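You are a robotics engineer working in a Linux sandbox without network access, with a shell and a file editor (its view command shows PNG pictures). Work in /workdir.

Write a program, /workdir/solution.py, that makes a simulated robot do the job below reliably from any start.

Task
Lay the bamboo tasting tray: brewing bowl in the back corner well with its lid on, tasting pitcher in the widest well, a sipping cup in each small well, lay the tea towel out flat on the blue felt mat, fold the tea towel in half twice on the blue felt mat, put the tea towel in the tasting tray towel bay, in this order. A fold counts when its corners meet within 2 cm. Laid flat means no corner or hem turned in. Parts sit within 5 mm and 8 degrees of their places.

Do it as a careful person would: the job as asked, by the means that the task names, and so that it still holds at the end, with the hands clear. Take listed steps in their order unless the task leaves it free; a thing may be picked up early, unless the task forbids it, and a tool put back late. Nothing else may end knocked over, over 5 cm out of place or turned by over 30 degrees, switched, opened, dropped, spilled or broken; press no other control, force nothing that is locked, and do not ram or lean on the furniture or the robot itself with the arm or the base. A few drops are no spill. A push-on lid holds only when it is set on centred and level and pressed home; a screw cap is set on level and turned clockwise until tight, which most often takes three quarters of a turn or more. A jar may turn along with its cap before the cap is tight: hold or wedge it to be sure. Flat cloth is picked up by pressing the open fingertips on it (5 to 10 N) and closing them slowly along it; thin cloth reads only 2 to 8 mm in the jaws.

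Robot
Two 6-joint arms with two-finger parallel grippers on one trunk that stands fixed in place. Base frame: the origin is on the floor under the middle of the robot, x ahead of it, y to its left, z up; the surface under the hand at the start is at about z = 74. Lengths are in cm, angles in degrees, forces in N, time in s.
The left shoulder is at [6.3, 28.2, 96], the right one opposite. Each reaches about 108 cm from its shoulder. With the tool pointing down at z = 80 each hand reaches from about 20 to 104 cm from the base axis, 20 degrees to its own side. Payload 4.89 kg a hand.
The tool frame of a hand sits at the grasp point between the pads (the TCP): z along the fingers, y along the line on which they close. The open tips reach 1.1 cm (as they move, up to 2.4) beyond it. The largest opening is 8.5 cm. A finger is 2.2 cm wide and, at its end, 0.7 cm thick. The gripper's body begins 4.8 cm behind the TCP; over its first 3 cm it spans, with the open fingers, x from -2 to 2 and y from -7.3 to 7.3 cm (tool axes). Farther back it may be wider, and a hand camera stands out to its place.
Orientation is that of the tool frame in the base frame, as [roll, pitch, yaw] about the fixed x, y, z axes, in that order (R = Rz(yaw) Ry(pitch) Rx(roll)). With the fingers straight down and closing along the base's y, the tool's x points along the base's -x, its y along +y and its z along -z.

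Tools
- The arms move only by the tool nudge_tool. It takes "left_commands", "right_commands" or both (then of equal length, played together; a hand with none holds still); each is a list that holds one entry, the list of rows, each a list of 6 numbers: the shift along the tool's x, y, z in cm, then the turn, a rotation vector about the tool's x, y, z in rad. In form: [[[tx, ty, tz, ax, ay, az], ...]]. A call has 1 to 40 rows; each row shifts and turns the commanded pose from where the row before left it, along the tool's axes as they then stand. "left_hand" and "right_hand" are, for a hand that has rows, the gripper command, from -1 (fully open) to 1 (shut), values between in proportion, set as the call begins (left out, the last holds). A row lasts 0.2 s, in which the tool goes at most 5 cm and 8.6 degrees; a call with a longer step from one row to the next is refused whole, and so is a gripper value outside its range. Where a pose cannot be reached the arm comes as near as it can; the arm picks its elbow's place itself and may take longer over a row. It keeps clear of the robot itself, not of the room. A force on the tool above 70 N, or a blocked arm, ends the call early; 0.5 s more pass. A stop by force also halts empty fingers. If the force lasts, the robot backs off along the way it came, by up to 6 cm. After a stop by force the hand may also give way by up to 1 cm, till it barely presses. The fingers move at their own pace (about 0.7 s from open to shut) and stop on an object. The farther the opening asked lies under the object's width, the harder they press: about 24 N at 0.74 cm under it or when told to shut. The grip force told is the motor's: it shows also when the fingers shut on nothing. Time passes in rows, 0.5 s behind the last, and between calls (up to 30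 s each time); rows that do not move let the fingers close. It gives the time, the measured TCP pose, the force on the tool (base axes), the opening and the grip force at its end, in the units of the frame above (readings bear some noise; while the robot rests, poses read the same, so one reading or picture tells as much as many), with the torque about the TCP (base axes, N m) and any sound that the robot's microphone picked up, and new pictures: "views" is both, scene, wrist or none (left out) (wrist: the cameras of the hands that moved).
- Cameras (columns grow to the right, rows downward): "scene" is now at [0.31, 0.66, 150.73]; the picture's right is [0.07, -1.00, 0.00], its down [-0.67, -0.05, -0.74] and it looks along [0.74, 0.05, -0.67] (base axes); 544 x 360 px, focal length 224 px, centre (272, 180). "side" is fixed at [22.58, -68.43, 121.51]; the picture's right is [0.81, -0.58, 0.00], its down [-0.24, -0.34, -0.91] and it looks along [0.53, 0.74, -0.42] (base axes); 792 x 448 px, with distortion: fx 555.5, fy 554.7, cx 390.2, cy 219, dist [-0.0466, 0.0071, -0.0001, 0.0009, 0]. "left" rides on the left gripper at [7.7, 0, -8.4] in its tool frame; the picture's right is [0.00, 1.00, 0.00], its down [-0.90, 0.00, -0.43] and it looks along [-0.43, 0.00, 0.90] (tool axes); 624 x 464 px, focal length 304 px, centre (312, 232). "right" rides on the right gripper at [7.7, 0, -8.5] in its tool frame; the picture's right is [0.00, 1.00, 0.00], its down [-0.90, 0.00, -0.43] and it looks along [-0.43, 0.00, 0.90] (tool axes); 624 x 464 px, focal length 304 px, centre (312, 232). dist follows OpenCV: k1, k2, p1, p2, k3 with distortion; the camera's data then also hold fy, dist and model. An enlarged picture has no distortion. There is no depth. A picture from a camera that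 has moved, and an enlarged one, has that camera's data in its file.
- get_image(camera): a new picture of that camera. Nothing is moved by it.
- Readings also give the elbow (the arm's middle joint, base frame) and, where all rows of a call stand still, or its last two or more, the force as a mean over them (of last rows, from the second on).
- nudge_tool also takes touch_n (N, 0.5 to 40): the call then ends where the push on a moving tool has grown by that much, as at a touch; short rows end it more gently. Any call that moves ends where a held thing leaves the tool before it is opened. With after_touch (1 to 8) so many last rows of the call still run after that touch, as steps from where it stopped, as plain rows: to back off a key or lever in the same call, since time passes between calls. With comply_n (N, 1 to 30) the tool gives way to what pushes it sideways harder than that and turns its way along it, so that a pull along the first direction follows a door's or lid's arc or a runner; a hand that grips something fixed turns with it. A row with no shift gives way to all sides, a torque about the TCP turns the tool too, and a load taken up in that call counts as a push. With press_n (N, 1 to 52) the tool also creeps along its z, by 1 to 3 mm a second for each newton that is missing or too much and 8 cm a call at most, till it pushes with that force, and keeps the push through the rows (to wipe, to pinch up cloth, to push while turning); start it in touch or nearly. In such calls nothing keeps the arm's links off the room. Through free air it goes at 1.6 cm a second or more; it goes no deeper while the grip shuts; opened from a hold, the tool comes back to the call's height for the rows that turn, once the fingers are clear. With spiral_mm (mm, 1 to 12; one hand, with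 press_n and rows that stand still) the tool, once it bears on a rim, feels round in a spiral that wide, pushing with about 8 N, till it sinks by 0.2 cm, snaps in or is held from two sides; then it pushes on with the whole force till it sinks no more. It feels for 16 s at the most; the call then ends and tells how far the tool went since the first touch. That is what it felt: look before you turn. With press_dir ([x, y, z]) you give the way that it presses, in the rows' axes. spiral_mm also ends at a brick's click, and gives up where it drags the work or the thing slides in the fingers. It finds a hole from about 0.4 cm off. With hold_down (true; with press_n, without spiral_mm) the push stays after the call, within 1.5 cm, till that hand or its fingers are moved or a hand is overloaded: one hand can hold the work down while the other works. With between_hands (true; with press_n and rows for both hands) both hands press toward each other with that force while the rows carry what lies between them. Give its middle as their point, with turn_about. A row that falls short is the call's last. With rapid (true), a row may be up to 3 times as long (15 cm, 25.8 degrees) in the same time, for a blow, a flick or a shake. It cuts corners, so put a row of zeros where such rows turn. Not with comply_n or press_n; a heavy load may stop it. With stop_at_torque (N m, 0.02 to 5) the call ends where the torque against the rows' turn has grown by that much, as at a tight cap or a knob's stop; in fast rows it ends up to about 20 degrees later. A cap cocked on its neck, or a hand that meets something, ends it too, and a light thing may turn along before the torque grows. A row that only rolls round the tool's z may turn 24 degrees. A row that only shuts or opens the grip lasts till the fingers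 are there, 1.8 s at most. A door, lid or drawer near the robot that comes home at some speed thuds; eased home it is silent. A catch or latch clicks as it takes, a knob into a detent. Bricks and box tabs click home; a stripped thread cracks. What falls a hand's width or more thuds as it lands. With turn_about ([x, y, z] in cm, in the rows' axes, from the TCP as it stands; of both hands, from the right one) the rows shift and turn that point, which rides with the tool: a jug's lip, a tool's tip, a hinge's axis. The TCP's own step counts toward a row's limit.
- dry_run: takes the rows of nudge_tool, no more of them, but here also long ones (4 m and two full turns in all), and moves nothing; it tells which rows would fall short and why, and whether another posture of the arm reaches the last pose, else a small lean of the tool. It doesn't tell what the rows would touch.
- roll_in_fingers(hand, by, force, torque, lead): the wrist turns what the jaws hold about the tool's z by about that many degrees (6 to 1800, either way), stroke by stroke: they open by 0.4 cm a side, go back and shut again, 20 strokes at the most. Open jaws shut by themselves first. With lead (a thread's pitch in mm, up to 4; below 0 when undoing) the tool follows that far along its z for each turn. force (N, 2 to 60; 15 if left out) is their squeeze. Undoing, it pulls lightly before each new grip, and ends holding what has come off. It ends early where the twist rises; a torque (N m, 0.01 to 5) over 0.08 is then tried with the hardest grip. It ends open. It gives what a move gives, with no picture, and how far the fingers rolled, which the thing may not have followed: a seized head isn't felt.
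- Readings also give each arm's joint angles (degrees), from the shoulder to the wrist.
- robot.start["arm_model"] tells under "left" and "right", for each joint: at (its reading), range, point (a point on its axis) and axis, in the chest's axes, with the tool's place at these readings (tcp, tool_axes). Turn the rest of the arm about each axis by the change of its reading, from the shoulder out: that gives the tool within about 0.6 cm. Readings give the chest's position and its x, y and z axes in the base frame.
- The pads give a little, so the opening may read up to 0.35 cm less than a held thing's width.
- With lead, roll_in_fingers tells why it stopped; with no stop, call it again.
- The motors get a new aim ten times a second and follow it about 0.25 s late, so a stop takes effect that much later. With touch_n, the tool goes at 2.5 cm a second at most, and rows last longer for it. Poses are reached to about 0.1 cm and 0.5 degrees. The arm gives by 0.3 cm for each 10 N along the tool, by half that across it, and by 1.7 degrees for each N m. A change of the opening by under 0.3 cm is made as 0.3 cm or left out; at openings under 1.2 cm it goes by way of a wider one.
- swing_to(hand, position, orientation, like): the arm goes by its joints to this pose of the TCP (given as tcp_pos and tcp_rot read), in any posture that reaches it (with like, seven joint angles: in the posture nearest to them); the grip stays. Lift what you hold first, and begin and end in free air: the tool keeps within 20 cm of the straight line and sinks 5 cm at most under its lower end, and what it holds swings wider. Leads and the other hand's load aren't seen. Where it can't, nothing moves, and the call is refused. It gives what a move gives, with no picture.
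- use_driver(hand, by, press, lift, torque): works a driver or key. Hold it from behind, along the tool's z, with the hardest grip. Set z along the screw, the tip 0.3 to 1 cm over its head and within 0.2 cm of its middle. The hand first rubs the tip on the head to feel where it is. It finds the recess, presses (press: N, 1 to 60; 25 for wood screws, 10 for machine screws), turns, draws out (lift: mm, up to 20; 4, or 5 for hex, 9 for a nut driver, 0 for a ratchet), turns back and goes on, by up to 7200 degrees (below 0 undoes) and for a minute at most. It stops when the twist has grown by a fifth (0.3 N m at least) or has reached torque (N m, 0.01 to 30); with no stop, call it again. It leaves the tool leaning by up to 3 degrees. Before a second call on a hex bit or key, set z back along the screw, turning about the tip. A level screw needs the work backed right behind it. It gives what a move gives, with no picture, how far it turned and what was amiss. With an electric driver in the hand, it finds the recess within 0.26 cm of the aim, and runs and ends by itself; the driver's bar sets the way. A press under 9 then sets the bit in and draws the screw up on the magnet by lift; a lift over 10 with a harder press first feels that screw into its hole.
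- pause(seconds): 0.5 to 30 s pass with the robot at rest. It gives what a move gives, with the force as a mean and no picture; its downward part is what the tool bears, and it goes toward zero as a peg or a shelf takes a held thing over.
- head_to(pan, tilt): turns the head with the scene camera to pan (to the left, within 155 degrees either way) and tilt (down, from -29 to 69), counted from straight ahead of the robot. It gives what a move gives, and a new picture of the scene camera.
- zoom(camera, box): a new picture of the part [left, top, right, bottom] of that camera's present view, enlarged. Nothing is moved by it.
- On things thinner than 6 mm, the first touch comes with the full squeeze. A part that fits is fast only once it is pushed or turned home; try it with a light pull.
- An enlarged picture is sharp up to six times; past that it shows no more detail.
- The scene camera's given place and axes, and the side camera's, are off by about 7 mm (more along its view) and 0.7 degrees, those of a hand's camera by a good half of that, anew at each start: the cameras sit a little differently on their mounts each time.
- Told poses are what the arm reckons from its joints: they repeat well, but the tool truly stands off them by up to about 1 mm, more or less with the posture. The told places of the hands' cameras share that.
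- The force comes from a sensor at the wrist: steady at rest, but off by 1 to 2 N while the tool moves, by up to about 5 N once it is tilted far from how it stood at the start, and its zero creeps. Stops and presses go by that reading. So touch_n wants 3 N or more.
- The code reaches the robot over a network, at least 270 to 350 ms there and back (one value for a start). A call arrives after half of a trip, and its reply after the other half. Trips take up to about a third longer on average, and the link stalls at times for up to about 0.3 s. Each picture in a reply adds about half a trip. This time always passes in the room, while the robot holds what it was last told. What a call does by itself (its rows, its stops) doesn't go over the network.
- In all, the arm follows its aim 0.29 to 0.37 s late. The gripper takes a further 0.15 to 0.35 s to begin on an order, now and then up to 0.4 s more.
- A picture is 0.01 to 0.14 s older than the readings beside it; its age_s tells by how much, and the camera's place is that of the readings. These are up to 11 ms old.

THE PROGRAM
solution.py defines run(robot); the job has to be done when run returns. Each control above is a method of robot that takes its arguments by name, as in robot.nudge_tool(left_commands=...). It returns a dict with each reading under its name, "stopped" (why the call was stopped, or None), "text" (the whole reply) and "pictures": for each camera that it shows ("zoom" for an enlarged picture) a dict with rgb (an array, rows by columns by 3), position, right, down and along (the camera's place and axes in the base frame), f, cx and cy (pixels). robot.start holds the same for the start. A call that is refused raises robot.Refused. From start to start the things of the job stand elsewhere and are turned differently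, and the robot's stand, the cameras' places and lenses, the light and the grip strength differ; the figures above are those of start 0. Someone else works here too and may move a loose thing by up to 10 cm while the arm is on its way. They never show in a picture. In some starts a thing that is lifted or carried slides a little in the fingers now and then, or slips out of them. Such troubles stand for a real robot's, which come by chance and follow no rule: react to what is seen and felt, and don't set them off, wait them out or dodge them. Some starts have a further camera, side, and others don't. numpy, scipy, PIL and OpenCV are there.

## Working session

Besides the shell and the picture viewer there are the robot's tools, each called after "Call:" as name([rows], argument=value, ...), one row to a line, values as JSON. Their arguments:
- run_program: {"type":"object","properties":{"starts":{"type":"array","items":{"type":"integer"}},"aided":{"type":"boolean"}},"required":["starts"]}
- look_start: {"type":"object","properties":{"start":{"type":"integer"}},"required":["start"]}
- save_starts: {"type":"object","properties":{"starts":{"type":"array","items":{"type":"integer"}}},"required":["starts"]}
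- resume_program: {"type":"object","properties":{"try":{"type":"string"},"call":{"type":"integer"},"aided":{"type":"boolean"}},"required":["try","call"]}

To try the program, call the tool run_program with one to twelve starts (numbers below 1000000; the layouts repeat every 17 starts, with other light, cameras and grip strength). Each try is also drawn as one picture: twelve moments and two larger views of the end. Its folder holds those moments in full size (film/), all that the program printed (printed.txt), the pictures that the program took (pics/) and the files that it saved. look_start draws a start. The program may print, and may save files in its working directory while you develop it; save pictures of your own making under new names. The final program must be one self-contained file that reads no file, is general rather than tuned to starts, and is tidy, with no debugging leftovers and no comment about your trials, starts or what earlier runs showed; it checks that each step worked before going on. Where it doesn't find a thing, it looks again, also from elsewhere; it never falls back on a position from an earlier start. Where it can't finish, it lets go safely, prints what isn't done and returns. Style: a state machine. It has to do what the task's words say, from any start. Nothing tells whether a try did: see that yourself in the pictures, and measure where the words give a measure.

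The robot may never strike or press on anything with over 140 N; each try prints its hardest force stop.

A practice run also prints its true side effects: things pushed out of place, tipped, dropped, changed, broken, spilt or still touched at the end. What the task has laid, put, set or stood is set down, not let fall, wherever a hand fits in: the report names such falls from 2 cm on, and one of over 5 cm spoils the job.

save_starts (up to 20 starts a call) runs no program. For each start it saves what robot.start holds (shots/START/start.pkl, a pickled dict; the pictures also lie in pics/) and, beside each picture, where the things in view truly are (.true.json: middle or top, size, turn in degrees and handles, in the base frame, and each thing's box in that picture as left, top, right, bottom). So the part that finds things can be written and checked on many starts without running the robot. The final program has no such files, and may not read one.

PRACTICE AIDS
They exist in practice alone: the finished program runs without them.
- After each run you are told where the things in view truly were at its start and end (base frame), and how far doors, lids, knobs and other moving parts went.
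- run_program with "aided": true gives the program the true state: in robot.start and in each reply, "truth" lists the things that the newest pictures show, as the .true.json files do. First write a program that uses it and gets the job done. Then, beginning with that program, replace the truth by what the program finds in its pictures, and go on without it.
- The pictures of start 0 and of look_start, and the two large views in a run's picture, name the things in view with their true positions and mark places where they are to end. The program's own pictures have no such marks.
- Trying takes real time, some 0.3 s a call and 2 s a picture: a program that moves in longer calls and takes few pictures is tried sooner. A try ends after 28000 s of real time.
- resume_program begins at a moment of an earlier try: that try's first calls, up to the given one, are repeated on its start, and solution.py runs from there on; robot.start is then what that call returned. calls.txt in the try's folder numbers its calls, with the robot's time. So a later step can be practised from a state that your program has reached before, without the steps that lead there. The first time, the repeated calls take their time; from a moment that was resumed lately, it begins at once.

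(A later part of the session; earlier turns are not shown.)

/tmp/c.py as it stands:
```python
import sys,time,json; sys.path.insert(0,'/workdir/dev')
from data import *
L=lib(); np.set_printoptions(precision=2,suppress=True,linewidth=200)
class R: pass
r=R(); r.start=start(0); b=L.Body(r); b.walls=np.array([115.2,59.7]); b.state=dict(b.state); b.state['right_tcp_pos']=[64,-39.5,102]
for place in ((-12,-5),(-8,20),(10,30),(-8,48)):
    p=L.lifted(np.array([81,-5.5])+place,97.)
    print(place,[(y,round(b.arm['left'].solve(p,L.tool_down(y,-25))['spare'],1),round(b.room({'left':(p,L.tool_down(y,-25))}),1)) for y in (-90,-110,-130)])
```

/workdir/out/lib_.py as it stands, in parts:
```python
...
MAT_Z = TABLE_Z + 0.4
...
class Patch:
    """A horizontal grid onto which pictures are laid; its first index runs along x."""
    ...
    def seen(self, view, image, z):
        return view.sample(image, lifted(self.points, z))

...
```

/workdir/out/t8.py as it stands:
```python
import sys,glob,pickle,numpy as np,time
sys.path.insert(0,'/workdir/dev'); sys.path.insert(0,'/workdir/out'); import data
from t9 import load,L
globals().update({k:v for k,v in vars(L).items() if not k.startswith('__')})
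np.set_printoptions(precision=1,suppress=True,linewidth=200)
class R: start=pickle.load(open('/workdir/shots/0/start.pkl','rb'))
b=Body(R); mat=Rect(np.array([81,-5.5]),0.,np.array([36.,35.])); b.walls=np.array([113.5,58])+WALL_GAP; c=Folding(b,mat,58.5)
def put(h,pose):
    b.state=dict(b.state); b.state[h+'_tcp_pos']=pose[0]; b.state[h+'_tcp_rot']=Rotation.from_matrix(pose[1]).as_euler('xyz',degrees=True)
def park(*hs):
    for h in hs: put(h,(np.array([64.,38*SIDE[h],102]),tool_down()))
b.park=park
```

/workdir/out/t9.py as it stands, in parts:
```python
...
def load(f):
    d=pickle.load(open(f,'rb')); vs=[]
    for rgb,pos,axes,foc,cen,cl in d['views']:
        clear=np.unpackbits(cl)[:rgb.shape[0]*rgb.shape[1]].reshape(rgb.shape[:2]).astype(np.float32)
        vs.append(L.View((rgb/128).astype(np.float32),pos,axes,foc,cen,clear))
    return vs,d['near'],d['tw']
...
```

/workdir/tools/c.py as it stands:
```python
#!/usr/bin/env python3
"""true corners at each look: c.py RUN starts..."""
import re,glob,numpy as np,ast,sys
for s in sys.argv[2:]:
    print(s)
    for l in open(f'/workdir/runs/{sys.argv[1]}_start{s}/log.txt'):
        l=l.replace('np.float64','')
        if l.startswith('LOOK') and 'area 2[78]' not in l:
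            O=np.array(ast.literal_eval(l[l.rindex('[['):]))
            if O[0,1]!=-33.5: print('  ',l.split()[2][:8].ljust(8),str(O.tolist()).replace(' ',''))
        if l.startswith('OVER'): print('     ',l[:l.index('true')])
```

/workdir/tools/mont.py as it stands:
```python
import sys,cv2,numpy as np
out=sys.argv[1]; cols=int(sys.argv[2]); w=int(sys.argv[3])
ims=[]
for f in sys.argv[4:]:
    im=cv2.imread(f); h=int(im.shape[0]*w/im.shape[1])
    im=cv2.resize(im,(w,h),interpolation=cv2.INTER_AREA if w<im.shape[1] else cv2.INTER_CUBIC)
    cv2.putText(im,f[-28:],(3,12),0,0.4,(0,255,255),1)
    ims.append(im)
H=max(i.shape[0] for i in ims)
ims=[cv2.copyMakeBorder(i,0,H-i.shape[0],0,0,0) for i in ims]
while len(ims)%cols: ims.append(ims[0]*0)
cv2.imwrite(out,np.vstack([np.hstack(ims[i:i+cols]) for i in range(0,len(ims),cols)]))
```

View /workdir/out/m.png

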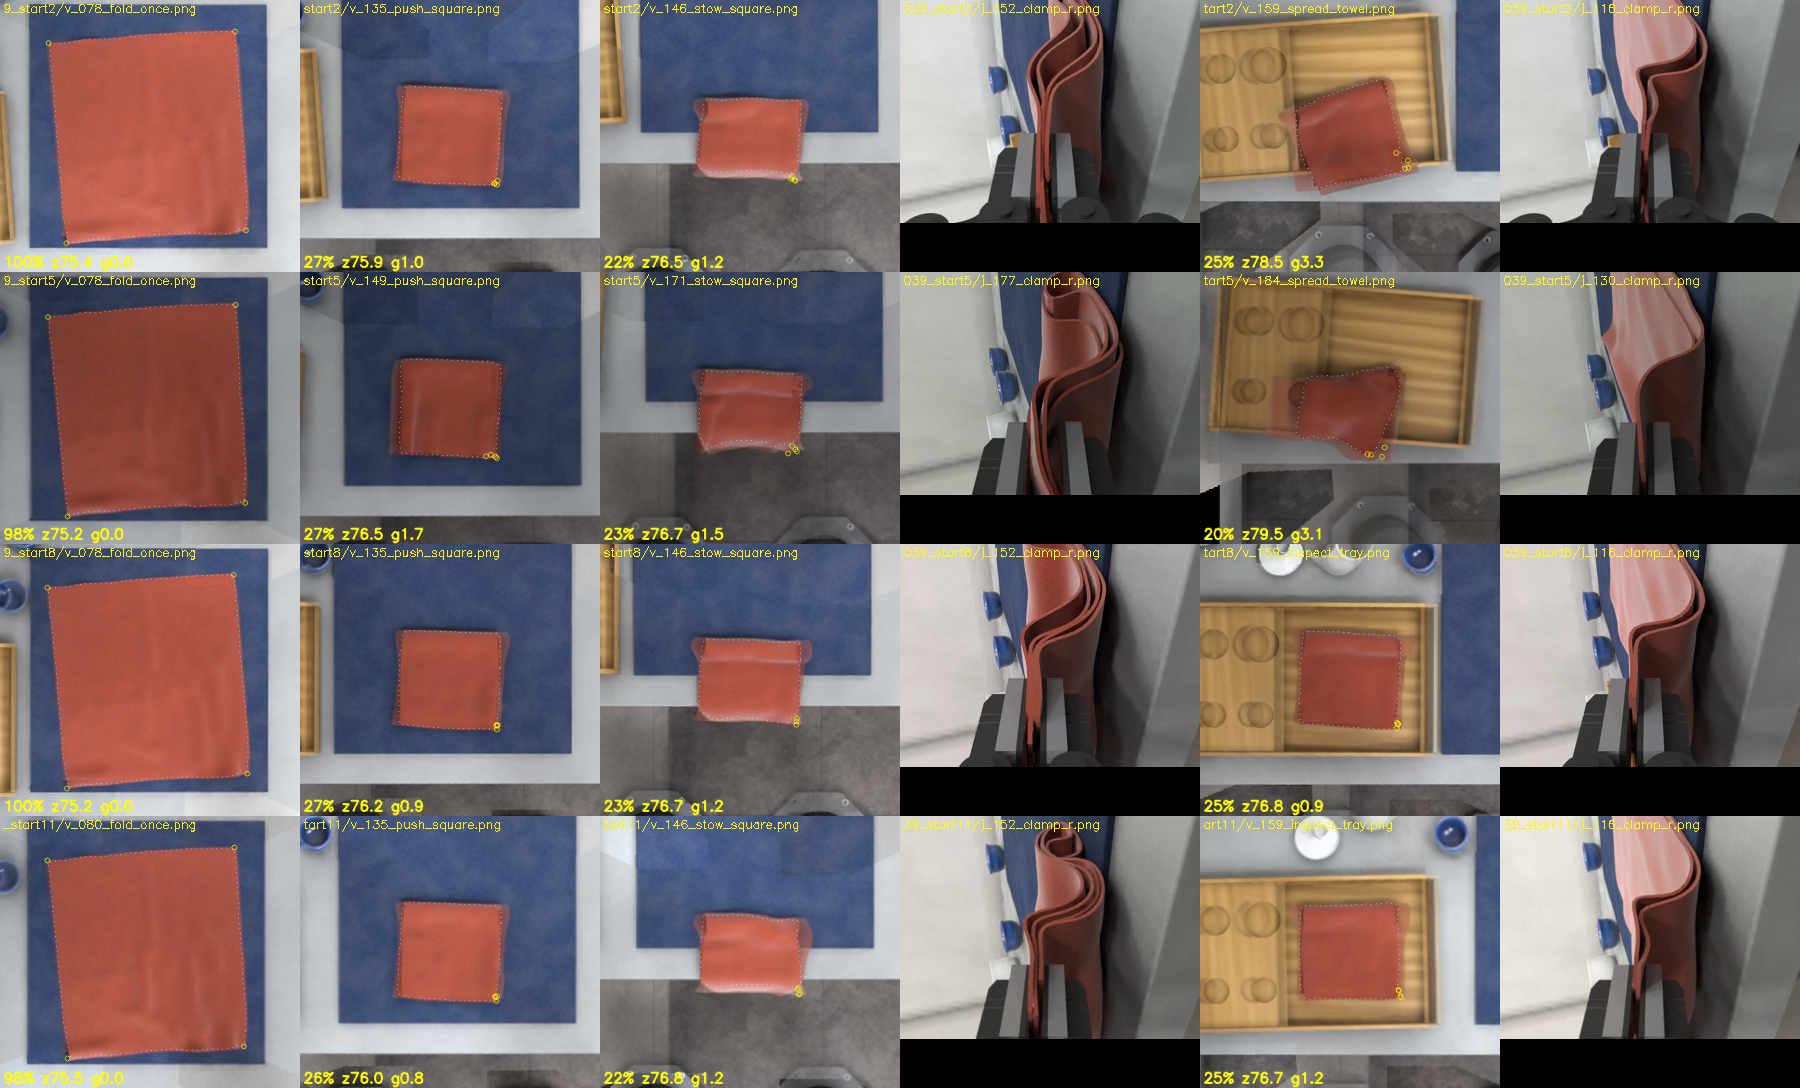

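```bash
cd /workdir && chmod +x tools/c.py; for s in 2 5 8; do echo == $s; awk '/^CLAMP/{n++} n==2' runs/039_start$s/log.txt | grep -v "pic\|zoom\|CLAMP" | head -14 | cut -c1-190; done; grep -B8 "CLAMP .0.45, 1.04" runs/039_start5/log.txt | cut -c1-190
```

```text
== 2
  [153 t=342.0 1006s n=32 ] l [83.62, 32.34, 89.91] F[-1.0, 0.7, 1.0] w=0.35 g=36.0 r [84.15, 21.28, 89.38] F[-0.2, 2.5, -1.0] w=0.43 g=35.5 
      tw [[83.9, 19.6, 90.8], [83.7, 20.1, 90.7], [84.4, 20.3, 88.3], [84.2, 19.8, 90.2]] 91.3 0.07
  [154 t=346.6 1040s n=18 ] l [68.66, 31.24, 78.27] F[-1.5, 1.6, 2.9] w=0.39 g=36.4 r [69.69, 20.35, 78.33] F[0.2, 2.5, -1.6] w=0.43 g=35.2 
      tw [[68.6, 18.7, 79.3], [68.5, 19.3, 79.1], [70.5, 19.4, 77.5], [69.1, 19.0, 79.1]] 79.7 0.23
  [155 t=348.4 1050s n=2 ] l [68.66, 31.24, 78.25] F[-1.7, 1.2, 3.4] w=1.48 g=0.4 r [69.69, 20.35, 78.32] F[0.6, 1.7, -1.3] w=1.52 g=0.1 
      tw [[68.2, 18.9, 79.1], [68.2, 19.4, 78.8], [70.2, 19.3, 77.2], [69.0, 19.0, 79.1]] 79.2 0.24
  [156 t=352.0 1069s n=13 ] l [63.33, 31.21, 87.29] F[-1.9, 1.9, 2.6] w=1.48 g=0.0 r [64.28, 20.33, 87.3] F[1.3, 2.2, -1.9] w=1.52 g=0.1 
      tw [[63.5, 19.1, 76.4], [63.4, 19.6, 76.3], [65.7, 20.9, 74.7], [64.6, 19.2, 76.8]] 78.5 0.25
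  [157 t=354.8 1073s n=9 ] l [72.49, 36.85, 103.35] F[-0.4, -0.6, 0.1] w=8.5 g=0.0 r [72.25, 14.62, 103.33] F[0.5, 1.2, -0.2] w=8.5 g=0.1 
LOOK 159 spread_towel area 187 [68.21 28.03] 14.0 [14.02 14.51] fill 0.92 True max 3.3 0.25 78.5 {'01': 0.5, '02': 3.3, '03': 1.2, '12': 3.1, '13': 1.4, '23': 2.9} [[63.5, 19.1, 76.4], [63.4
  [160 t=359.4 1080s n=11 ] l [63.98, 38.0, 101.99] F[-0.4, 0.0, 0.3] w=8.5 g=0.1 
  [161 t=362.8 1083s n=12 ] r [63.99, -38.1, 101.98] F[0.9, 0.9, -0.8] w=8.5 g=0.1 
  [162 t=366.9 1088s n=15 ] r [64.86, 22.38, 80.8] F[0.3, 0.5, -0.9] w=4.29 g=0.0 
  [164 t=369.8 1102s n=9 {'touch_n': 4}] r [64.88, 22.41, 78.7] F[0.9, 0.1, 1.0] w=4.29 g=0.4 stopped in row 7 (right hand): the force on the tool changed by as much as was asked; the 
== 5
  [178 t=390.3 1016s n=32 ] l [82.97, 34.44, 89.63] F[-0.3, -0.4, 0.9] w=0.45 g=31.0 r [81.76, 23.64, 89.44] F[0.0, -1.2, 0.6] w=1.09 g=31.2 
      tw [[81.0, 22.4, 90.0], [81.1, 22.7, 89.7], [81.2, 23.5, 89.4], [81.8, 23.4, 90.3]] 90.5 0.07
  [179 t=395.0 1048s n=18 ] l [68.2, 35.77, 78.32] F[-2.1, 0.5, 1.5] w=0.45 g=31.0 r [67.55, 24.95, 78.2] F[0.4, -1.3, 0.9] w=1.09 g=31.4 
      tw [[66.4, 23.8, 78.4], [66.6, 24.0, 78.1], [67.1, 24.7, 77.8], [66.9, 24.8, 79.0]] 79.1 0.23
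  [180 t=397.0 1057s n=2 ] l [68.2, 35.78, 78.31] F[-2.0, 0.8, 1.0] w=1.44 g=0.0 r [67.56, 24.96, 78.21] F[0.8, -0.8, 1.3] w=1.47 g=0.1 
      tw [[67.0, 23.7, 78.3], [67.2, 23.8, 78.1], [67.6, 24.3, 77.7], [67.1, 24.9, 78.8]] 78.8 0.22
  [181 t=400.6 1077s n=13 ] l [62.79, 35.78, 87.31] F[-2.3, 0.7, 0.6] w=1.47 g=0.2 r [62.16, 24.85, 87.21] F[0.7, 0.0, 0.3] w=1.47 g=0.0 
      tw [[60.5, 30.2, 76.8], [60.4, 30.4, 76.6], [60.7, 30.5, 76.6], [61.4, 30.1, 77.6]] 87.6 0.13
  [182 t=403.3 1086s n=8 ] l [70.7, 40.46, 103.45] F[0.1, -0.1, 0.3] w=8.51 g=0.0 r [70.63, 18.49, 103.41] F[-0.6, -0.1, 0.2] w=8.51 g=0.1 
      tw [[59.6, 31.6, 77.1], [59.9, 33.2, 76.2], [60.0, 33.7, 75.9], [61.0, 31.2, 77.5]] 79.5 0.2
LOOK 184 spread_towel area 143 [67.62 36.56] -17.2 [13.69 13.76] fill 0.76 True max 3.1 0.2 79.5 {'01': 1.9, '02': 2.5, '03': 1.5, '12': 0.6, '13': 2.6, '23': 3.1} [[59.6, 31.6, 77.1], [59.9
  [185 t=408.0 1093s n=11 ] l [64.05, 38.11, 101.97] F[-0.1, 0.8, 0.6] w=8.51 g=0.0 
  [186 t=411.9 1097s n=13 ] r [64.06, -38.08, 102.21] F[-0.1, 1.1, 0.0] w=8.51 g=0.1 
  [187 t=414.0 1100s n=5 ] l [62.31, 34.01, 81.25] F[0.0, 0.1, 0.5] w=4.24 g=0.1 
== 8
  [153 t=337.4 977s n=32 ] l [83.76, 30.82, 90.22] F[-0.2, 0.0, -0.7] w=0.4 g=25.9 r [83.55, 19.93, 90.0] F[0.0, 0.2, -1.1] w=0.43 g=26.0 
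      tw [[83.5, 18.6, 90.4], [83.6, 18.6, 89.7], [83.5, 18.6, 89.8], [83.7, 19.0, 89.9]] 90.9 0.07
  [154 t=342.2 1011s n=19 ] l [68.44, 30.9, 78.32] F[-0.3, -0.2, -2.3] w=0.4 g=25.7 r [68.55, 20.05, 78.18] F[-0.2, -1.6, -1.5] w=0.43 g=25.6 
      tw [[68.2, 18.8, 78.5], [68.8, 18.7, 78.0], [68.6, 18.7, 78.0], [68.7, 19.1, 78.3]] 78.7 0.23
  [155 t=343.9 1020s n=2 ] l [68.44, 30.9, 78.31] F[-0.4, -0.3, -2.2] w=1.51 g=0.0 r [68.55, 20.04, 78.16] F[-0.7, -1.7, -1.6] w=1.51 g=0.0 
      tw [[67.9, 19.1, 78.5], [68.5, 18.9, 78.0], [68.2, 18.8, 77.7], [68.4, 19.2, 78.3]] 78.5 0.24
  [156 t=347.4 1029s n=13 ] l [63.01, 30.94, 87.37] F[-0.7, -0.2, -2.7] w=1.51 g=0.0 r [63.21, 20.06, 87.16] F[-0.3, -1.5, -2.2] w=1.51 g=0.0 
      tw [[66.9, 18.6, 75.2], [67.5, 18.5, 75.1], [67.5, 18.4, 74.7], [67.7, 18.6, 75.5]] 76.8 0.25
  [157 t=350.1 1032s n=9 ] l [72.14, 36.12, 103.38] F[-0.1, -0.4, -0.4] w=8.53 g=0.0 r [71.94, 13.94, 103.39] F[-0.1, -0.4, -0.3] w=8.53 g=0.0 
LOOK 159 inspect_tray area 200 [74.05 25.58] -3.2 [13.95 14.66] fill 0.98 True max 0.9 0.25 76.8 {'01': 0.6, '02': 0.8, '03': 0.9, '12': 0.4, '13': 0.5, '23': 0.8} [[66.9, 18.6, 75.2], [67.5
  [160 t=353.8 1039s n=7 ] l [89.93, 35.58, 96.95] F[-0.1, 0.4, 0.7] w=8.53 g=0.0 
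  [162 t=356.2 1042s n=5 ] l [76.05, 35.48, 97.08] F[-0.3, 0.7, 0.5] w=8.53 g=0.0 
PRINT inspect_tray: no free way for the arm
  [164 t=359.1 1046s n=7 ] l [72.14, 36.56, 103.39] F[0.2, 0.2, -0.3] w=8.53 g=0.1 r [71.96, 14.47, 103.35] F[-0.1, -0.2, -0.4] w=8.53 g=0.0 
  [172 t=372.2 942s n=5 ] l [55.89, 2.28, 87.38] F[-1.6, 0.5, 0.8] w=7.12 g=0.0 r [55.95, -8.69, 87.33] F[-0.3, -0.9, 1.3] w=7.12 g=0.1 
  [173 dry] every row is in reach
  [174 t=375.2 945s n=8 ] l [54.38, 2.16, 73.15] F[-2.6, 2.0, 1.1] w=7.12 g=0.1 r [54.3, -8.82, 73.21] F[1.5, 0.1, 1.9] w=7.12 g=0.0 
  [175 t=379.7 955s n=10 {'touch_n': 8}] l [57.47, 2.35, 78.7] F[-3.5, 1.3, 0.7] w=7.12 g=0.1 r [57.54, -8.67, 78.66] F[1.4, -0.6, 0.6] w=7.12 g=0.1 
      tw [[54.9, -10.3, 77.0], [55.3, -10.1, 76.8], [56.2, -9.6, 75.4], [55.1, -9.1, 77.7]] 77.9 0.23
  [176 t=382.3 966s n=2 ] l [57.46, 2.35, 78.72] F[-3.5, 1.5, 1.1] w=0.45 g=30.7 r [57.55, -8.67, 78.67] F[1.5, -0.5, 0.6] w=1.04 g=31.1 
      tw [[56.3, -9.9, 78.5], [56.6, -9.7, 78.4], [57.3, -9.0, 78.2], [56.5, -8.8, 79.2]] 79.5 0.2
  [177 zoom]
CLAMP [0.45, 1.04] [4.07 4.39] HELD [[56.3, -9.9, 78.5], [56.6, -9.7, 78.4], [57.3, -9.0, 78.2], [56.5, -8.8, 79.2]] [59.71  1.78 78.13] [59.8  -8.09 78.07]
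```

```bash
cd /workdir && grep -B14 -m2 "PRINT" runs/039_start4/log.txt | grep -v "pic\|LOOK" | cut -c1-200; for s in 1 5; do grep -B10 -m1 "PRINT slide" runs/039_start$s/log.txt | grep -v "pic" | cut -c1-200; done; grep -h WIDE runs/039_start{0,3,8,9}/log.txt | cut -c1-220
```

```text
  [42 t=82.7 130s n=6 ] l [67.51, -24.37, 81.23] F[0.3, -0.3, 0.2] w=3.63 g=0.0 r [72.41, -40.77, 81.32] F[0.5, -0.1, 0.2] w=3.56 g=0.0 
  [45 t=87.0 140s n=10 {'touch_n': 4}] l [67.6, -24.36, 76.84] F[0.4, -0.2, 0.6] w=3.63 g=0.1 r [72.4, -40.88, 76.67] F[0.0, -0.1, 0.9] w=3.6 g=0.1 
      tw [[80.0, -33.5, 74.1], [85.6, -37.3, 74.1], [72.6, -39.5, 74.1], [66.9, -22.2, 74.7]] 78.1 0.37
  [46 t=88.9 145s n=4 {'press_n': 7.0}] l [67.64, -24.37, 76.7] F[-0.1, -0.3, 6.7] w=3.69 g=0.5 r [72.42, -40.86, 76.48] F[-0.5, 0.0, 6.3] w=3.6 g=0.7 
      tw [[80.0, -33.6, 74.1], [85.6, -37.3, 74.1], [72.6, -39.6, 74.1], [67.0, -22.2, 74.7]] 78.2 0.37
  [47 t=91.1 155s n=2 {'press_n': 7.0}] l [67.65, -24.46, 76.62] F[-1.3, -0.6, 6.4] w=0.0 g=19.3 r [72.38, -40.9, 76.62] F[0.5, -0.4, 6.9] w=0.19 g=23.9 
      tw [[80.0, -33.6, 74.1], [85.6, -37.3, 74.2], [72.0, -40.2, 74.0], [68.4, -23.1, 74.3]] 78.2 0.36
  [48 t=92.5 163s n=2 ] l [67.62, -24.38, 76.82] F[-0.5, -0.7, -0.7] w=0.0 g=18.8 r [72.37, -40.92, 76.85] F[-0.3, 0.2, 0.2] w=0.15 g=24.0 
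      tw [[80.0, -33.6, 74.1], [85.6, -37.3, 74.2], [72.1, -40.3, 74.1], [68.4, -23.0, 74.6]] 78.2 0.36
PRINT spread_towel: the fingers did not catch the towel
--
  [58 t=109.6 196s n=6 ] l [68.04, -24.92, 81.21] F[-0.1, -0.7, 0.6] w=4.19 g=0.1 r [72.65, -40.6, 81.16] F[0.1, 0.3, 0.4] w=4.28 g=0.2 
  [61 t=114.0 206s n=10 {'touch_n': 4}] l [68.15, -24.79, 76.66] F[-0.2, -0.8, 0.6] w=4.19 g=0.0 r [72.57, -40.49, 76.71] F[-0.2, -0.1, 0.7] w=4.25 g=0.1 
      tw [[80.0, -33.6, 74.1], [85.6, -37.3, 74.1], [72.4, -40.6, 74.1], [68.1, -23.1, 74.9]] 78.2 0.38
  [62 t=115.8 212s n=4 {'press_n': 7.0}] l [68.15, -24.8, 76.64] F[0.0, -1.1, 7.1] w=4.25 g=0.5 r [72.66, -40.42, 76.29] F[-1.4, 1.0, 7.6] w=4.31 g=1.5 
      tw [[80.0, -33.5, 74.1], [85.6, -37.3, 74.2], [72.4, -40.6, 74.1], [68.1, -23.1, 74.9]] 78.3 0.38
  [63 t=118.1 222s n=2 {'press_n': 7.0}] l [68.16, -24.82, 76.6] F[-1.0, 0.2, 6.6] w=0.0 g=13.2 r [72.7, -40.47, 76.56] F[0.9, 0.4, 6.1] w=0.25 g=23.8 
      tw [[80.0, -33.6, 74.1], [85.6, -37.3, 74.2], [72.8, -40.6, 74.1], [68.2, -24.6, 74.1]] 78.5 0.35
  [64 t=119.5 232s n=2 ] l [68.08, -24.82, 76.85] F[-0.2, -0.3, 0.6] w=0.0 g=13.4 r [72.59, -40.48, 76.77] F[0.0, 0.0, 0.0] w=0.25 g=24.2 
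      tw [[80.0, -33.6, 74.1], [85.6, -37.3, 74.2], [72.4, -41.0, 74.1], [68.1, -24.6, 74.3]] 78.5 0.35
PRINT spread_towel: the fingers did not catch the towel
  [93 t=217.1 569s n=12 ] l [66.8, 0.51, 81.64] F[0.3, -0.1, -0.2] w=3.0 g=0.2 r [89.9, 0.83, 81.79] F[-0.4, -0.1, 0.1] w=3.0 g=0.1 
  [96 t=221.3 576s n=9 {'touch_n': 4}] l [66.86, 0.5, 77.25] F[0.6, 0.3, 0.2] w=3.0 g=0.1 r [90.0, 0.75, 77.31] F[-0.4, 0.0, 0.3] w=3.0 g=0.0 
  [97 t=223.1 583s n=4 {'press_n': 7.0}] l [66.89, 0.44, 77.04] F[-1.0, 0.3, 7.0] w=3.05 g=0.5 r [90.02, 0.8, 77.09] F[-1.5, -0.6, 6.7] w=3.05 g=0.7 
      tw [[64.5, -12.9, 74.7], [92.2, -12.8, 74.5], [92.7, -13.0, 74.7], [66.2, -12.7, 74.8]] 75.8 0.51
  [98 t=225.1 592s n=2 {'press_n': 7.0}] l [66.94, 0.5, 77.1] F[1.1, 0.6, 7.6] w=0.24 g=21.1 r [90.06, 0.77, 77.11] F[-1.5, -0.9, 7.4] w=0.0 g=15.2 
      tw [[64.5, -12.6, 74.7], [92.2, -12.5, 74.5], [92.8, -12.1, 74.6], [66.3, -11.8, 74.8]] 75.8 0.5
  [99 t=226.5 598s n=2 ] l [66.82, 0.49, 77.31] F[1.0, 0.4, 0.2] w=0.24 g=20.9 r [90.06, 0.76, 77.19] F[-0.4, -0.1, 0.0] w=0.0 g=15.4 
      tw [[64.5, -12.6, 74.7], [92.2, -12.5, 74.5], [92.8, -12.1, 74.6], [66.3, -11.9, 74.8]] 76.0 0.5
PRINT slide_strip: the fingers did not catch the towel
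LOOK 92 slide_strip area 406 [78.69 -6.24] 0.7 [28.1  14.88] fill 0.97 True max 0.5 0.5 75.7 {'03': 0.5, '12': 0.5} [[64.5, -13.1, 74.5], [92.1, -12.8, 74.5], [92.5, -13.0, 74.7], [65.0, -13.2, 74.6]]
  [93 t=211.5 553s n=12 ] l [66.83, 0.48, 81.78] F[0.6, 0.7, 0.2] w=3.01 g=0.0 r [89.94, 0.73, 81.9] F[-0.7, -0.2, -0.7] w=2.96 g=0.0 
  [96 t=215.8 560s n=10 {'touch_n': 4}] l [66.82, 0.4, 77.19] F[0.1, 0.1, 0.6] w=2.96 g=0.0 r [89.98, 0.68, 77.31] F[-0.4, -0.3, -0.2] w=2.96 g=0.2 
  [97 t=217.7 567s n=4 {'press_n': 7.0}] l [66.84, 0.43, 77.01] F[-1.0, 0.8, 7.1] w=3.01 g=1.0 r [90.09, 0.72, 77.13] F[-2.6, 0.0, 7.8] w=3.01 g=0.2 
  [98 t=219.7 575s n=2 {'press_n': 7.0}] l [66.86, 0.41, 77.06] F[-0.4, 1.0, 7.2] w=0.24 g=30.7 r [90.11, 0.65, 77.18] F[-0.9, -1.7, 6.3] w=0.0 g=24.1 
      tw [[64.4, -12.7, 74.5], [92.1, -12.7, 74.5], [92.5, -12.1, 74.6], [65.0, -12.4, 74.7]] 75.8 0.5
  [99 t=221.4 581s n=2 ] l [66.81, 0.44, 77.29] F[0.1, 0.1, 0.0] w=0.24 g=30.8 r [90.06, 0.77, 77.29] F[0.4, -0.3, -0.3] w=0.0 g=24.2 stopped in row 2 (right hand): the held thing left the tool; the c
      tw [[64.4, -12.7, 74.5], [92.1, -12.7, 74.5], [92.5, -12.1, 74.6], [65.1, -12.4, 74.7]] 76.0 0.5
PRINT slide_strip: the fingers did not catch the towel
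WIDE [27.1 27.1 27.1 27.2 27.1 27.1 27.1 27.1 27.1 27.1 27.  27. ] 97.11077726971824 [[95.2, 9.0, 74.5], [97.0, -18.3, 74.5], [68.7, -19.3, 78.8], [70.4, 5.5, 79.4]]
WIDE [16.3 16.8 17.6 20.2 20.2 20.3 20.1 20.2 20.6 20.8 21.1 21.5] 98.57485896911362 [[95.8, 8.2, 74.5], [96.6, -8.1, 77.1], [71.0, -19.9, 78.4], [70.4, 5.2, 79.4]]
WIDE [19.9 20.1 20.2 20.4 20.2 20.3 20.2 20.3 20.6 21.  21.4 21.6] 98.2292309584838 [[96.0, 8.2, 74.5], [96.8, -8.2, 77.2], [71.6, -19.9, 79.1], [70.5, 5.4, 79.2]]
WIDE [19.7 20.1 20.3 20.4 20.2 20.2 20.3 20.2 20.5 20.9 21.1 21.5] 98.10635353225646 [[95.8, 8.1, 74.5], [96.6, -8.2, 77.1], [71.6, -20.0, 79.4], [70.4, 5.4, 79.3]]
WIDE [29.  29.2 29.2 29.2 29.2 29.3 29.3 29.3 29.3 29.3 29.3 29.4] 94.97764408460341 [[70.5, 8.4, 79.2], [94.4, 9.5, 74.5], [94.9, -19.8, 74.6], [70.5, -19.9, 79.9]]
WIDE [16.3 18.2 20.8 26.8 26.9 26.9 26.9 26.9 26.8 26.8 26.8 26.7] 96.9363758691332 [[96.0, 8.4, 74.5], [97.0, -18.8, 74.5], [68.8, -18.2, 77.9], [69.7, 5.7, 78.7]]
WIDE [16.9 18.5 20.8 21.6 27.  27.  26.9 26.9 26.9 26.8 26.9 26.9] 97.05749446359604 [[96.1, 8.7, 74.5], [97.3, -18.6, 74.5], [69.0, -18.7, 78.1], [69.8, 5.9, 78.6]]
WIDE [17.1 18.7 20.9 21.7 27.  27.  27.  27.  26.9 26.8 26.8 26.8] 96.92520663159445 [[95.9, 8.8, 74.5], [97.2, -18.5, 74.5], [69.1, -18.9, 78.4], [69.7, 5.9, 78.8]]
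WIDE [25.6 25.8 26.  25.6 27.1 27.  27.  26.9 26.9 26.9 26.9 26.8] 97.21466831210249 [[95.9, 8.7, 74.5], [97.2, -18.8, 74.5], [68.8, -18.2, 77.8], [70.5, 3.7, 79.4]]
WIDE [25.5 25.8 26.1 25.4 27.1 27.1 27.1 27.1 27.  26.9 26.9 26.8] 97.2313995036087 [[96.0, 8.6, 74.5], [97.2, -18.9, 74.5], [69.0, -18.4, 78.1], [70.6, 3.7, 79.3]]
WIDE [26.1 26.1 26.1 27.1 27.1 27.1 27.1 27.1 27.1 26.9 26.9 26.9] 97.18972045153342 [[95.9, 8.9, 74.5], [97.3, -18.7, 74.5], [69.1, -18.9, 78.2], [70.5, 3.8, 79.4]]
WIDE [28.1 28.8 29.1 29.3 29.3 29.2 29.  29.1 29.1 29.  28.7 29.2] 94.32284953058115 [[94.6, -19.8, 74.5], [70.5, -19.6, 79.5], [71.3, 8.4, 79.4], [92.1, 9.0, 75.7]]
```

```bash
cd /workdir/out && cat > t30.py <<'EOF'
exec(open('t8.py').read())
ims=[]
for s in (0,3,8,9):
    f=sorted(glob.glob(f'../runs/039_start{s}/w_*.pkl'))[0]
    views,near,tw=load(f); P=Patch((82,-5.5),(24,20),0.1)
    row=[cv2.resize(np.clip(255*v.rgb,0,255).astype(np.uint8)[...,::-1],(520,386)) for v in views]
    row+= [cv2.resize(np.clip(255*P.seen(v,v.rgb*v.clear[...,None],MAT_Z),0,255).astype(np.uint8)[::-1,::-1,::-1],(322,386)) for v in views]
    ims.append(np.hstack(row))
cv2.imwrite('m.png',np.vstack(ims))
EOF
python3 t30.py
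```

```text
(no output)
```

View /workdir/out/m.png

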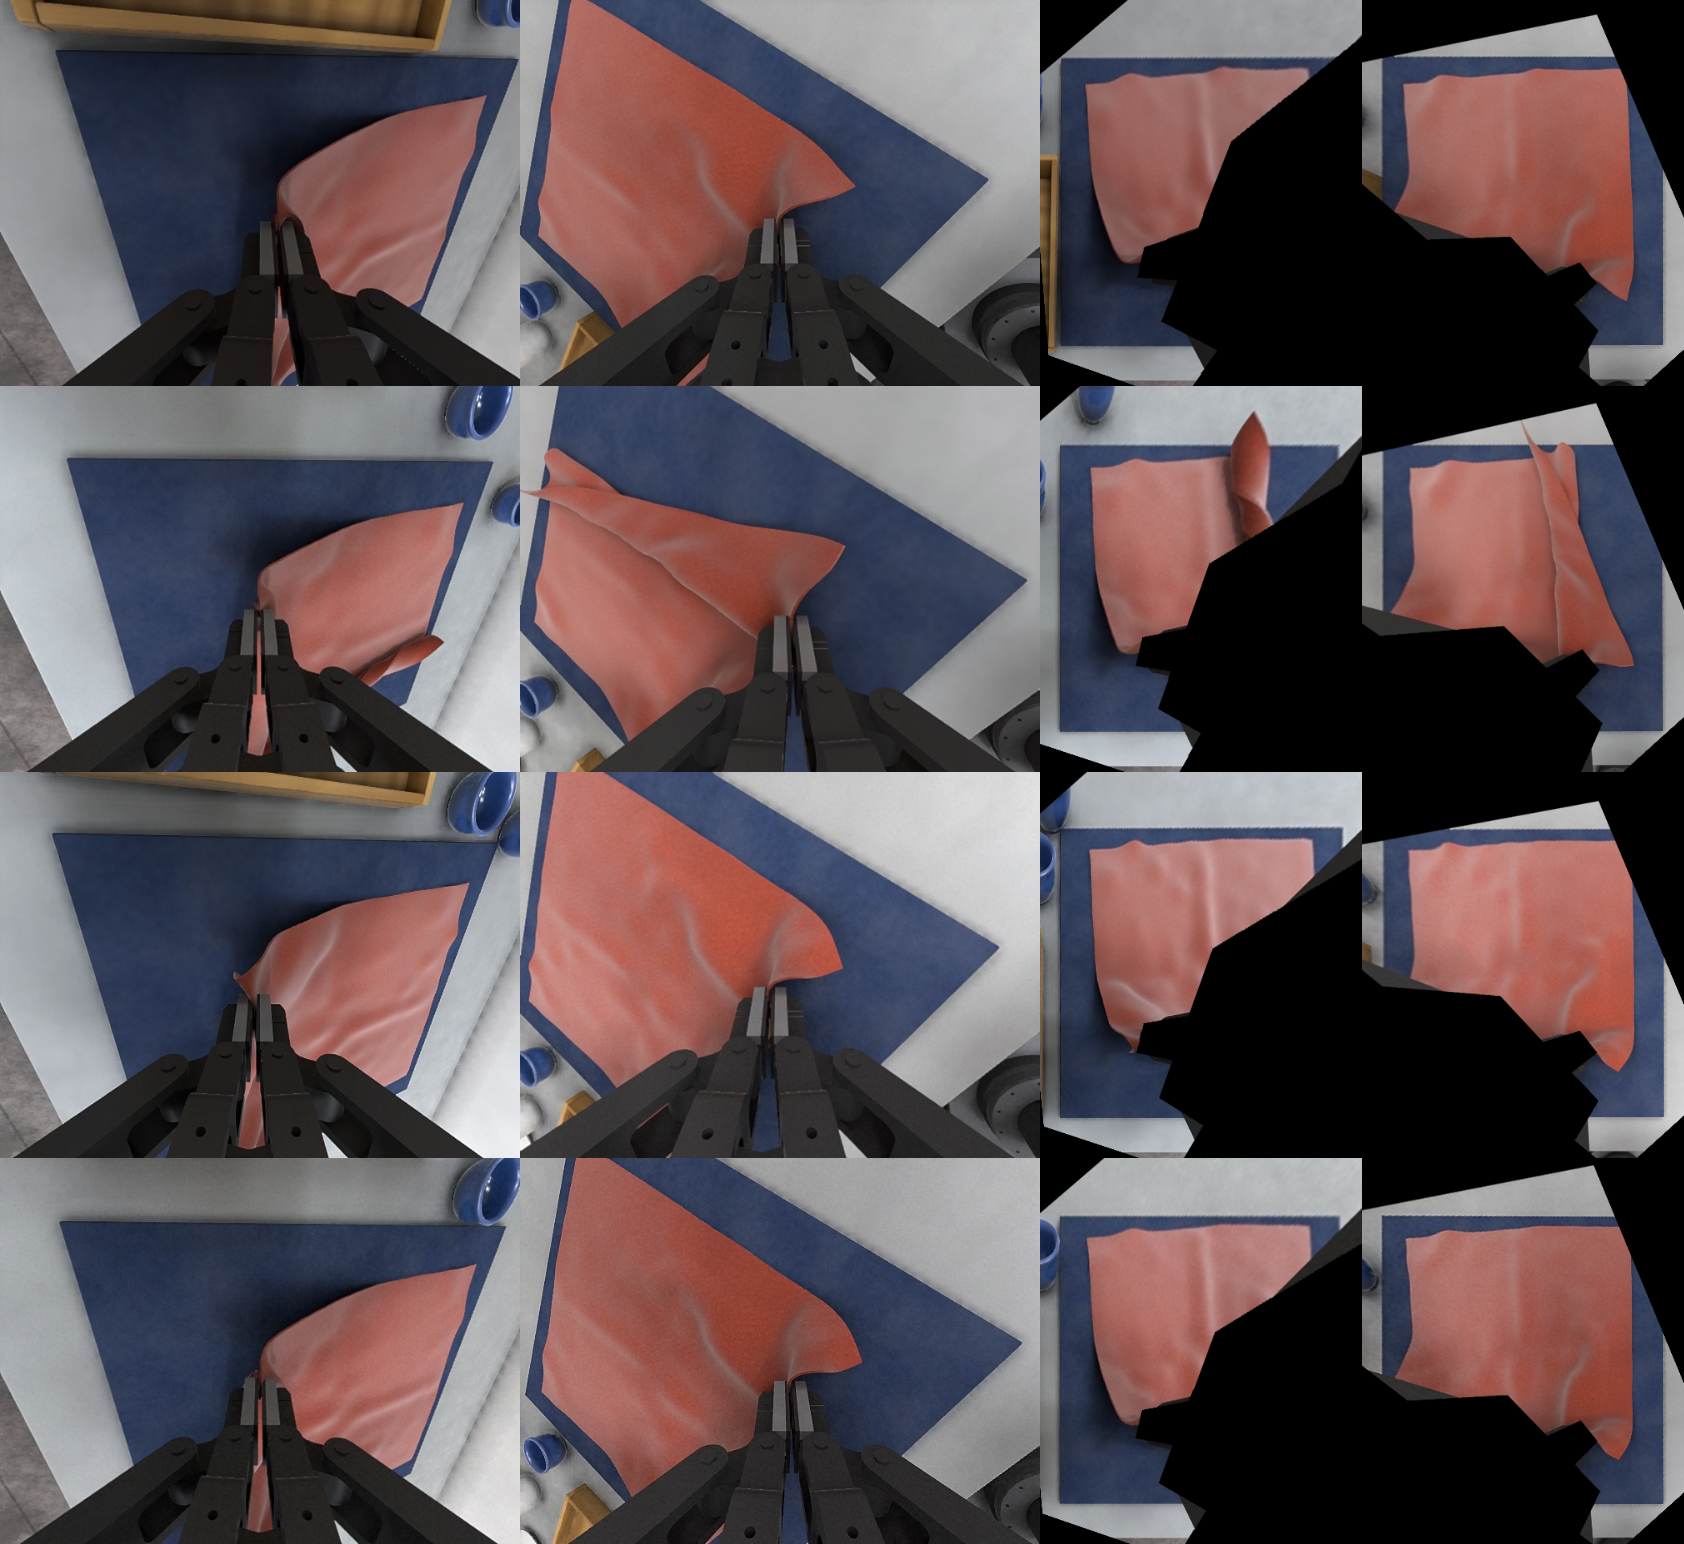

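```bash
cd /workdir && tools/c.py 039 3 7 | cut -c1-160 | awk '!/inspect_/ || !c[$1 NR-NR]++ || 1' | uniq | awk '/inspect_/{if(p++)next} !/inspect_/{p=0} 1' | head -40; grep -h "CLAMP" runs/039_start{3,7}/log.txt | sed 's/np.float64//g' | cut -c1-220; cd out; python3 ../tools/mont.py m.png 7 260 $(for s in 3 7; do D=../runs/039_start$s; ls $D/v_*fold_once.png | head -1; ls $D/v_*slide_strip.png | head -1; ls $D/j_*.png | head -1;  ls $D/v_*push_square.png | head -1; ls $D/v_*stow_square.png | head -1; ls $D/j_*.png | head -2 | tail -1; ls $D/v_*inspect_tray.png | head -1; done)
```

```text
3
   spread_t [[93.4,8.7,74.5],[94.6,-15.3,74.6],[66.3,-20.3,74.5],[65.1,4.9,74.5]]
   fold_onc [[64.2,8.6,74.5],[91.4,10.1,74.5],[92.8,-19.2,74.6],[65.6,-20.2,74.6]]
   slide_st [[63.9,-12.1,74.6],[63.9,-11.9,74.5],[93.5,-11.7,74.5],[93.4,-11.9,75.3]]
      OVER [3.03 3.14] top [0.56 0.67] far [3.31 3.11] 
   fold_aga [[57.0,-11.3,71.7],[57.3,-11.6,71.5],[85.1,-10.9,74.5],[84.9,-11.1,75.3]]
   push_squ [[67.0,-13.6,75.1],[67.0,-13.7,74.9],[66.3,-13.0,75.0],[66.5,-13.2,74.9]]
      OVER [3.92 4.09] top [1.1  1.24] far [4.6  5.03] 
   stow_squ [[56.5,-12.2,70.6],[57.0,-12.4,70.5],[57.9,-11.5,69.7],[58.0,-11.8,69.7]]
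   inspect_ [[66.3,24.0,76.6],[66.2,24.0,76.4],[66.9,24.7,74.7],[79.7,37.4,74.7]]
7
   fold_onc [[94.6,8.3,74.5],[94.7,-19.3,74.5],[65.4,-18.8,74.5],[66.0,4.7,76.4]]
   slide_st [[64.5,-13.2,74.5],[92.2,-12.5,74.5],[92.5,-13.0,74.7],[66.8,-12.7,76.6]]
      OVER [3.32 3.22] top [2.24 2.  ] far [2.61 2.8 ] 
   fold_aga [[56.6,-13.1,71.9],[83.1,-11.8,74.5],[83.6,-11.7,74.6],[57.6,-12.1,76.1]]
   push_squ [[65.9,-10.1,74.6],[66.8,-10.3,74.5],[65.8,-8.3,74.5],[77.9,-0.9,75.5]]
      OVER [4.72 4.42] top [3.11 1.96] far [4.63 4.96] 
   stow_squ [[55.8,-12.3,71.3],[56.8,-12.3,71.9],[56.6,-10.5,70.8],[64.1,-1.0,75.2]]
   inspect_ [[67.7,22.5,74.8],[68.3,22.3,74.7],[67.3,24.1,74.7],[80.2,32.9,76.7]]
CLAMP [0.24, 0.24] [3.03 3.14] HELD [[57.5, -11.2, 78.2], [58.0, -11.5, 77.9], [85.1, -10.9, 74.5], [84.9, -11.1, 75.3]] [59.09 -0.57 77.63] [59.17 -8.86 77.63]
CLAMP [0.36, 0.36] [3.92 4.09] HELD [[57.9, -12.2, 78.6], [57.9, -12.2, 78.4], [60.1, -11.5, 77.7], [56.5, -10.0, 73.5]] [59.46 -0.95 77.98] [59.43 -9.74 77.98]
CLAMP [0.23, 0.2] [3.32 3.22] HELD [[57.6, -12.8, 78.1], [83.1, -11.8, 74.5], [83.6, -11.7, 74.6], [61.7, -11.3, 79.3]] [59.18 -1.05 77.68] [ 59.26 -10.5   77.62]
CLAMP [0.32, 0.32] [4.72 4.42] HELD [[56.6, -11.2, 79.2], [57.6, -11.4, 78.7], [56.7, -10.1, 79.0], [64.6, -1.0, 75.1]] [59.81  0.16 78.18] [59.83 -9.95 78.18]
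```

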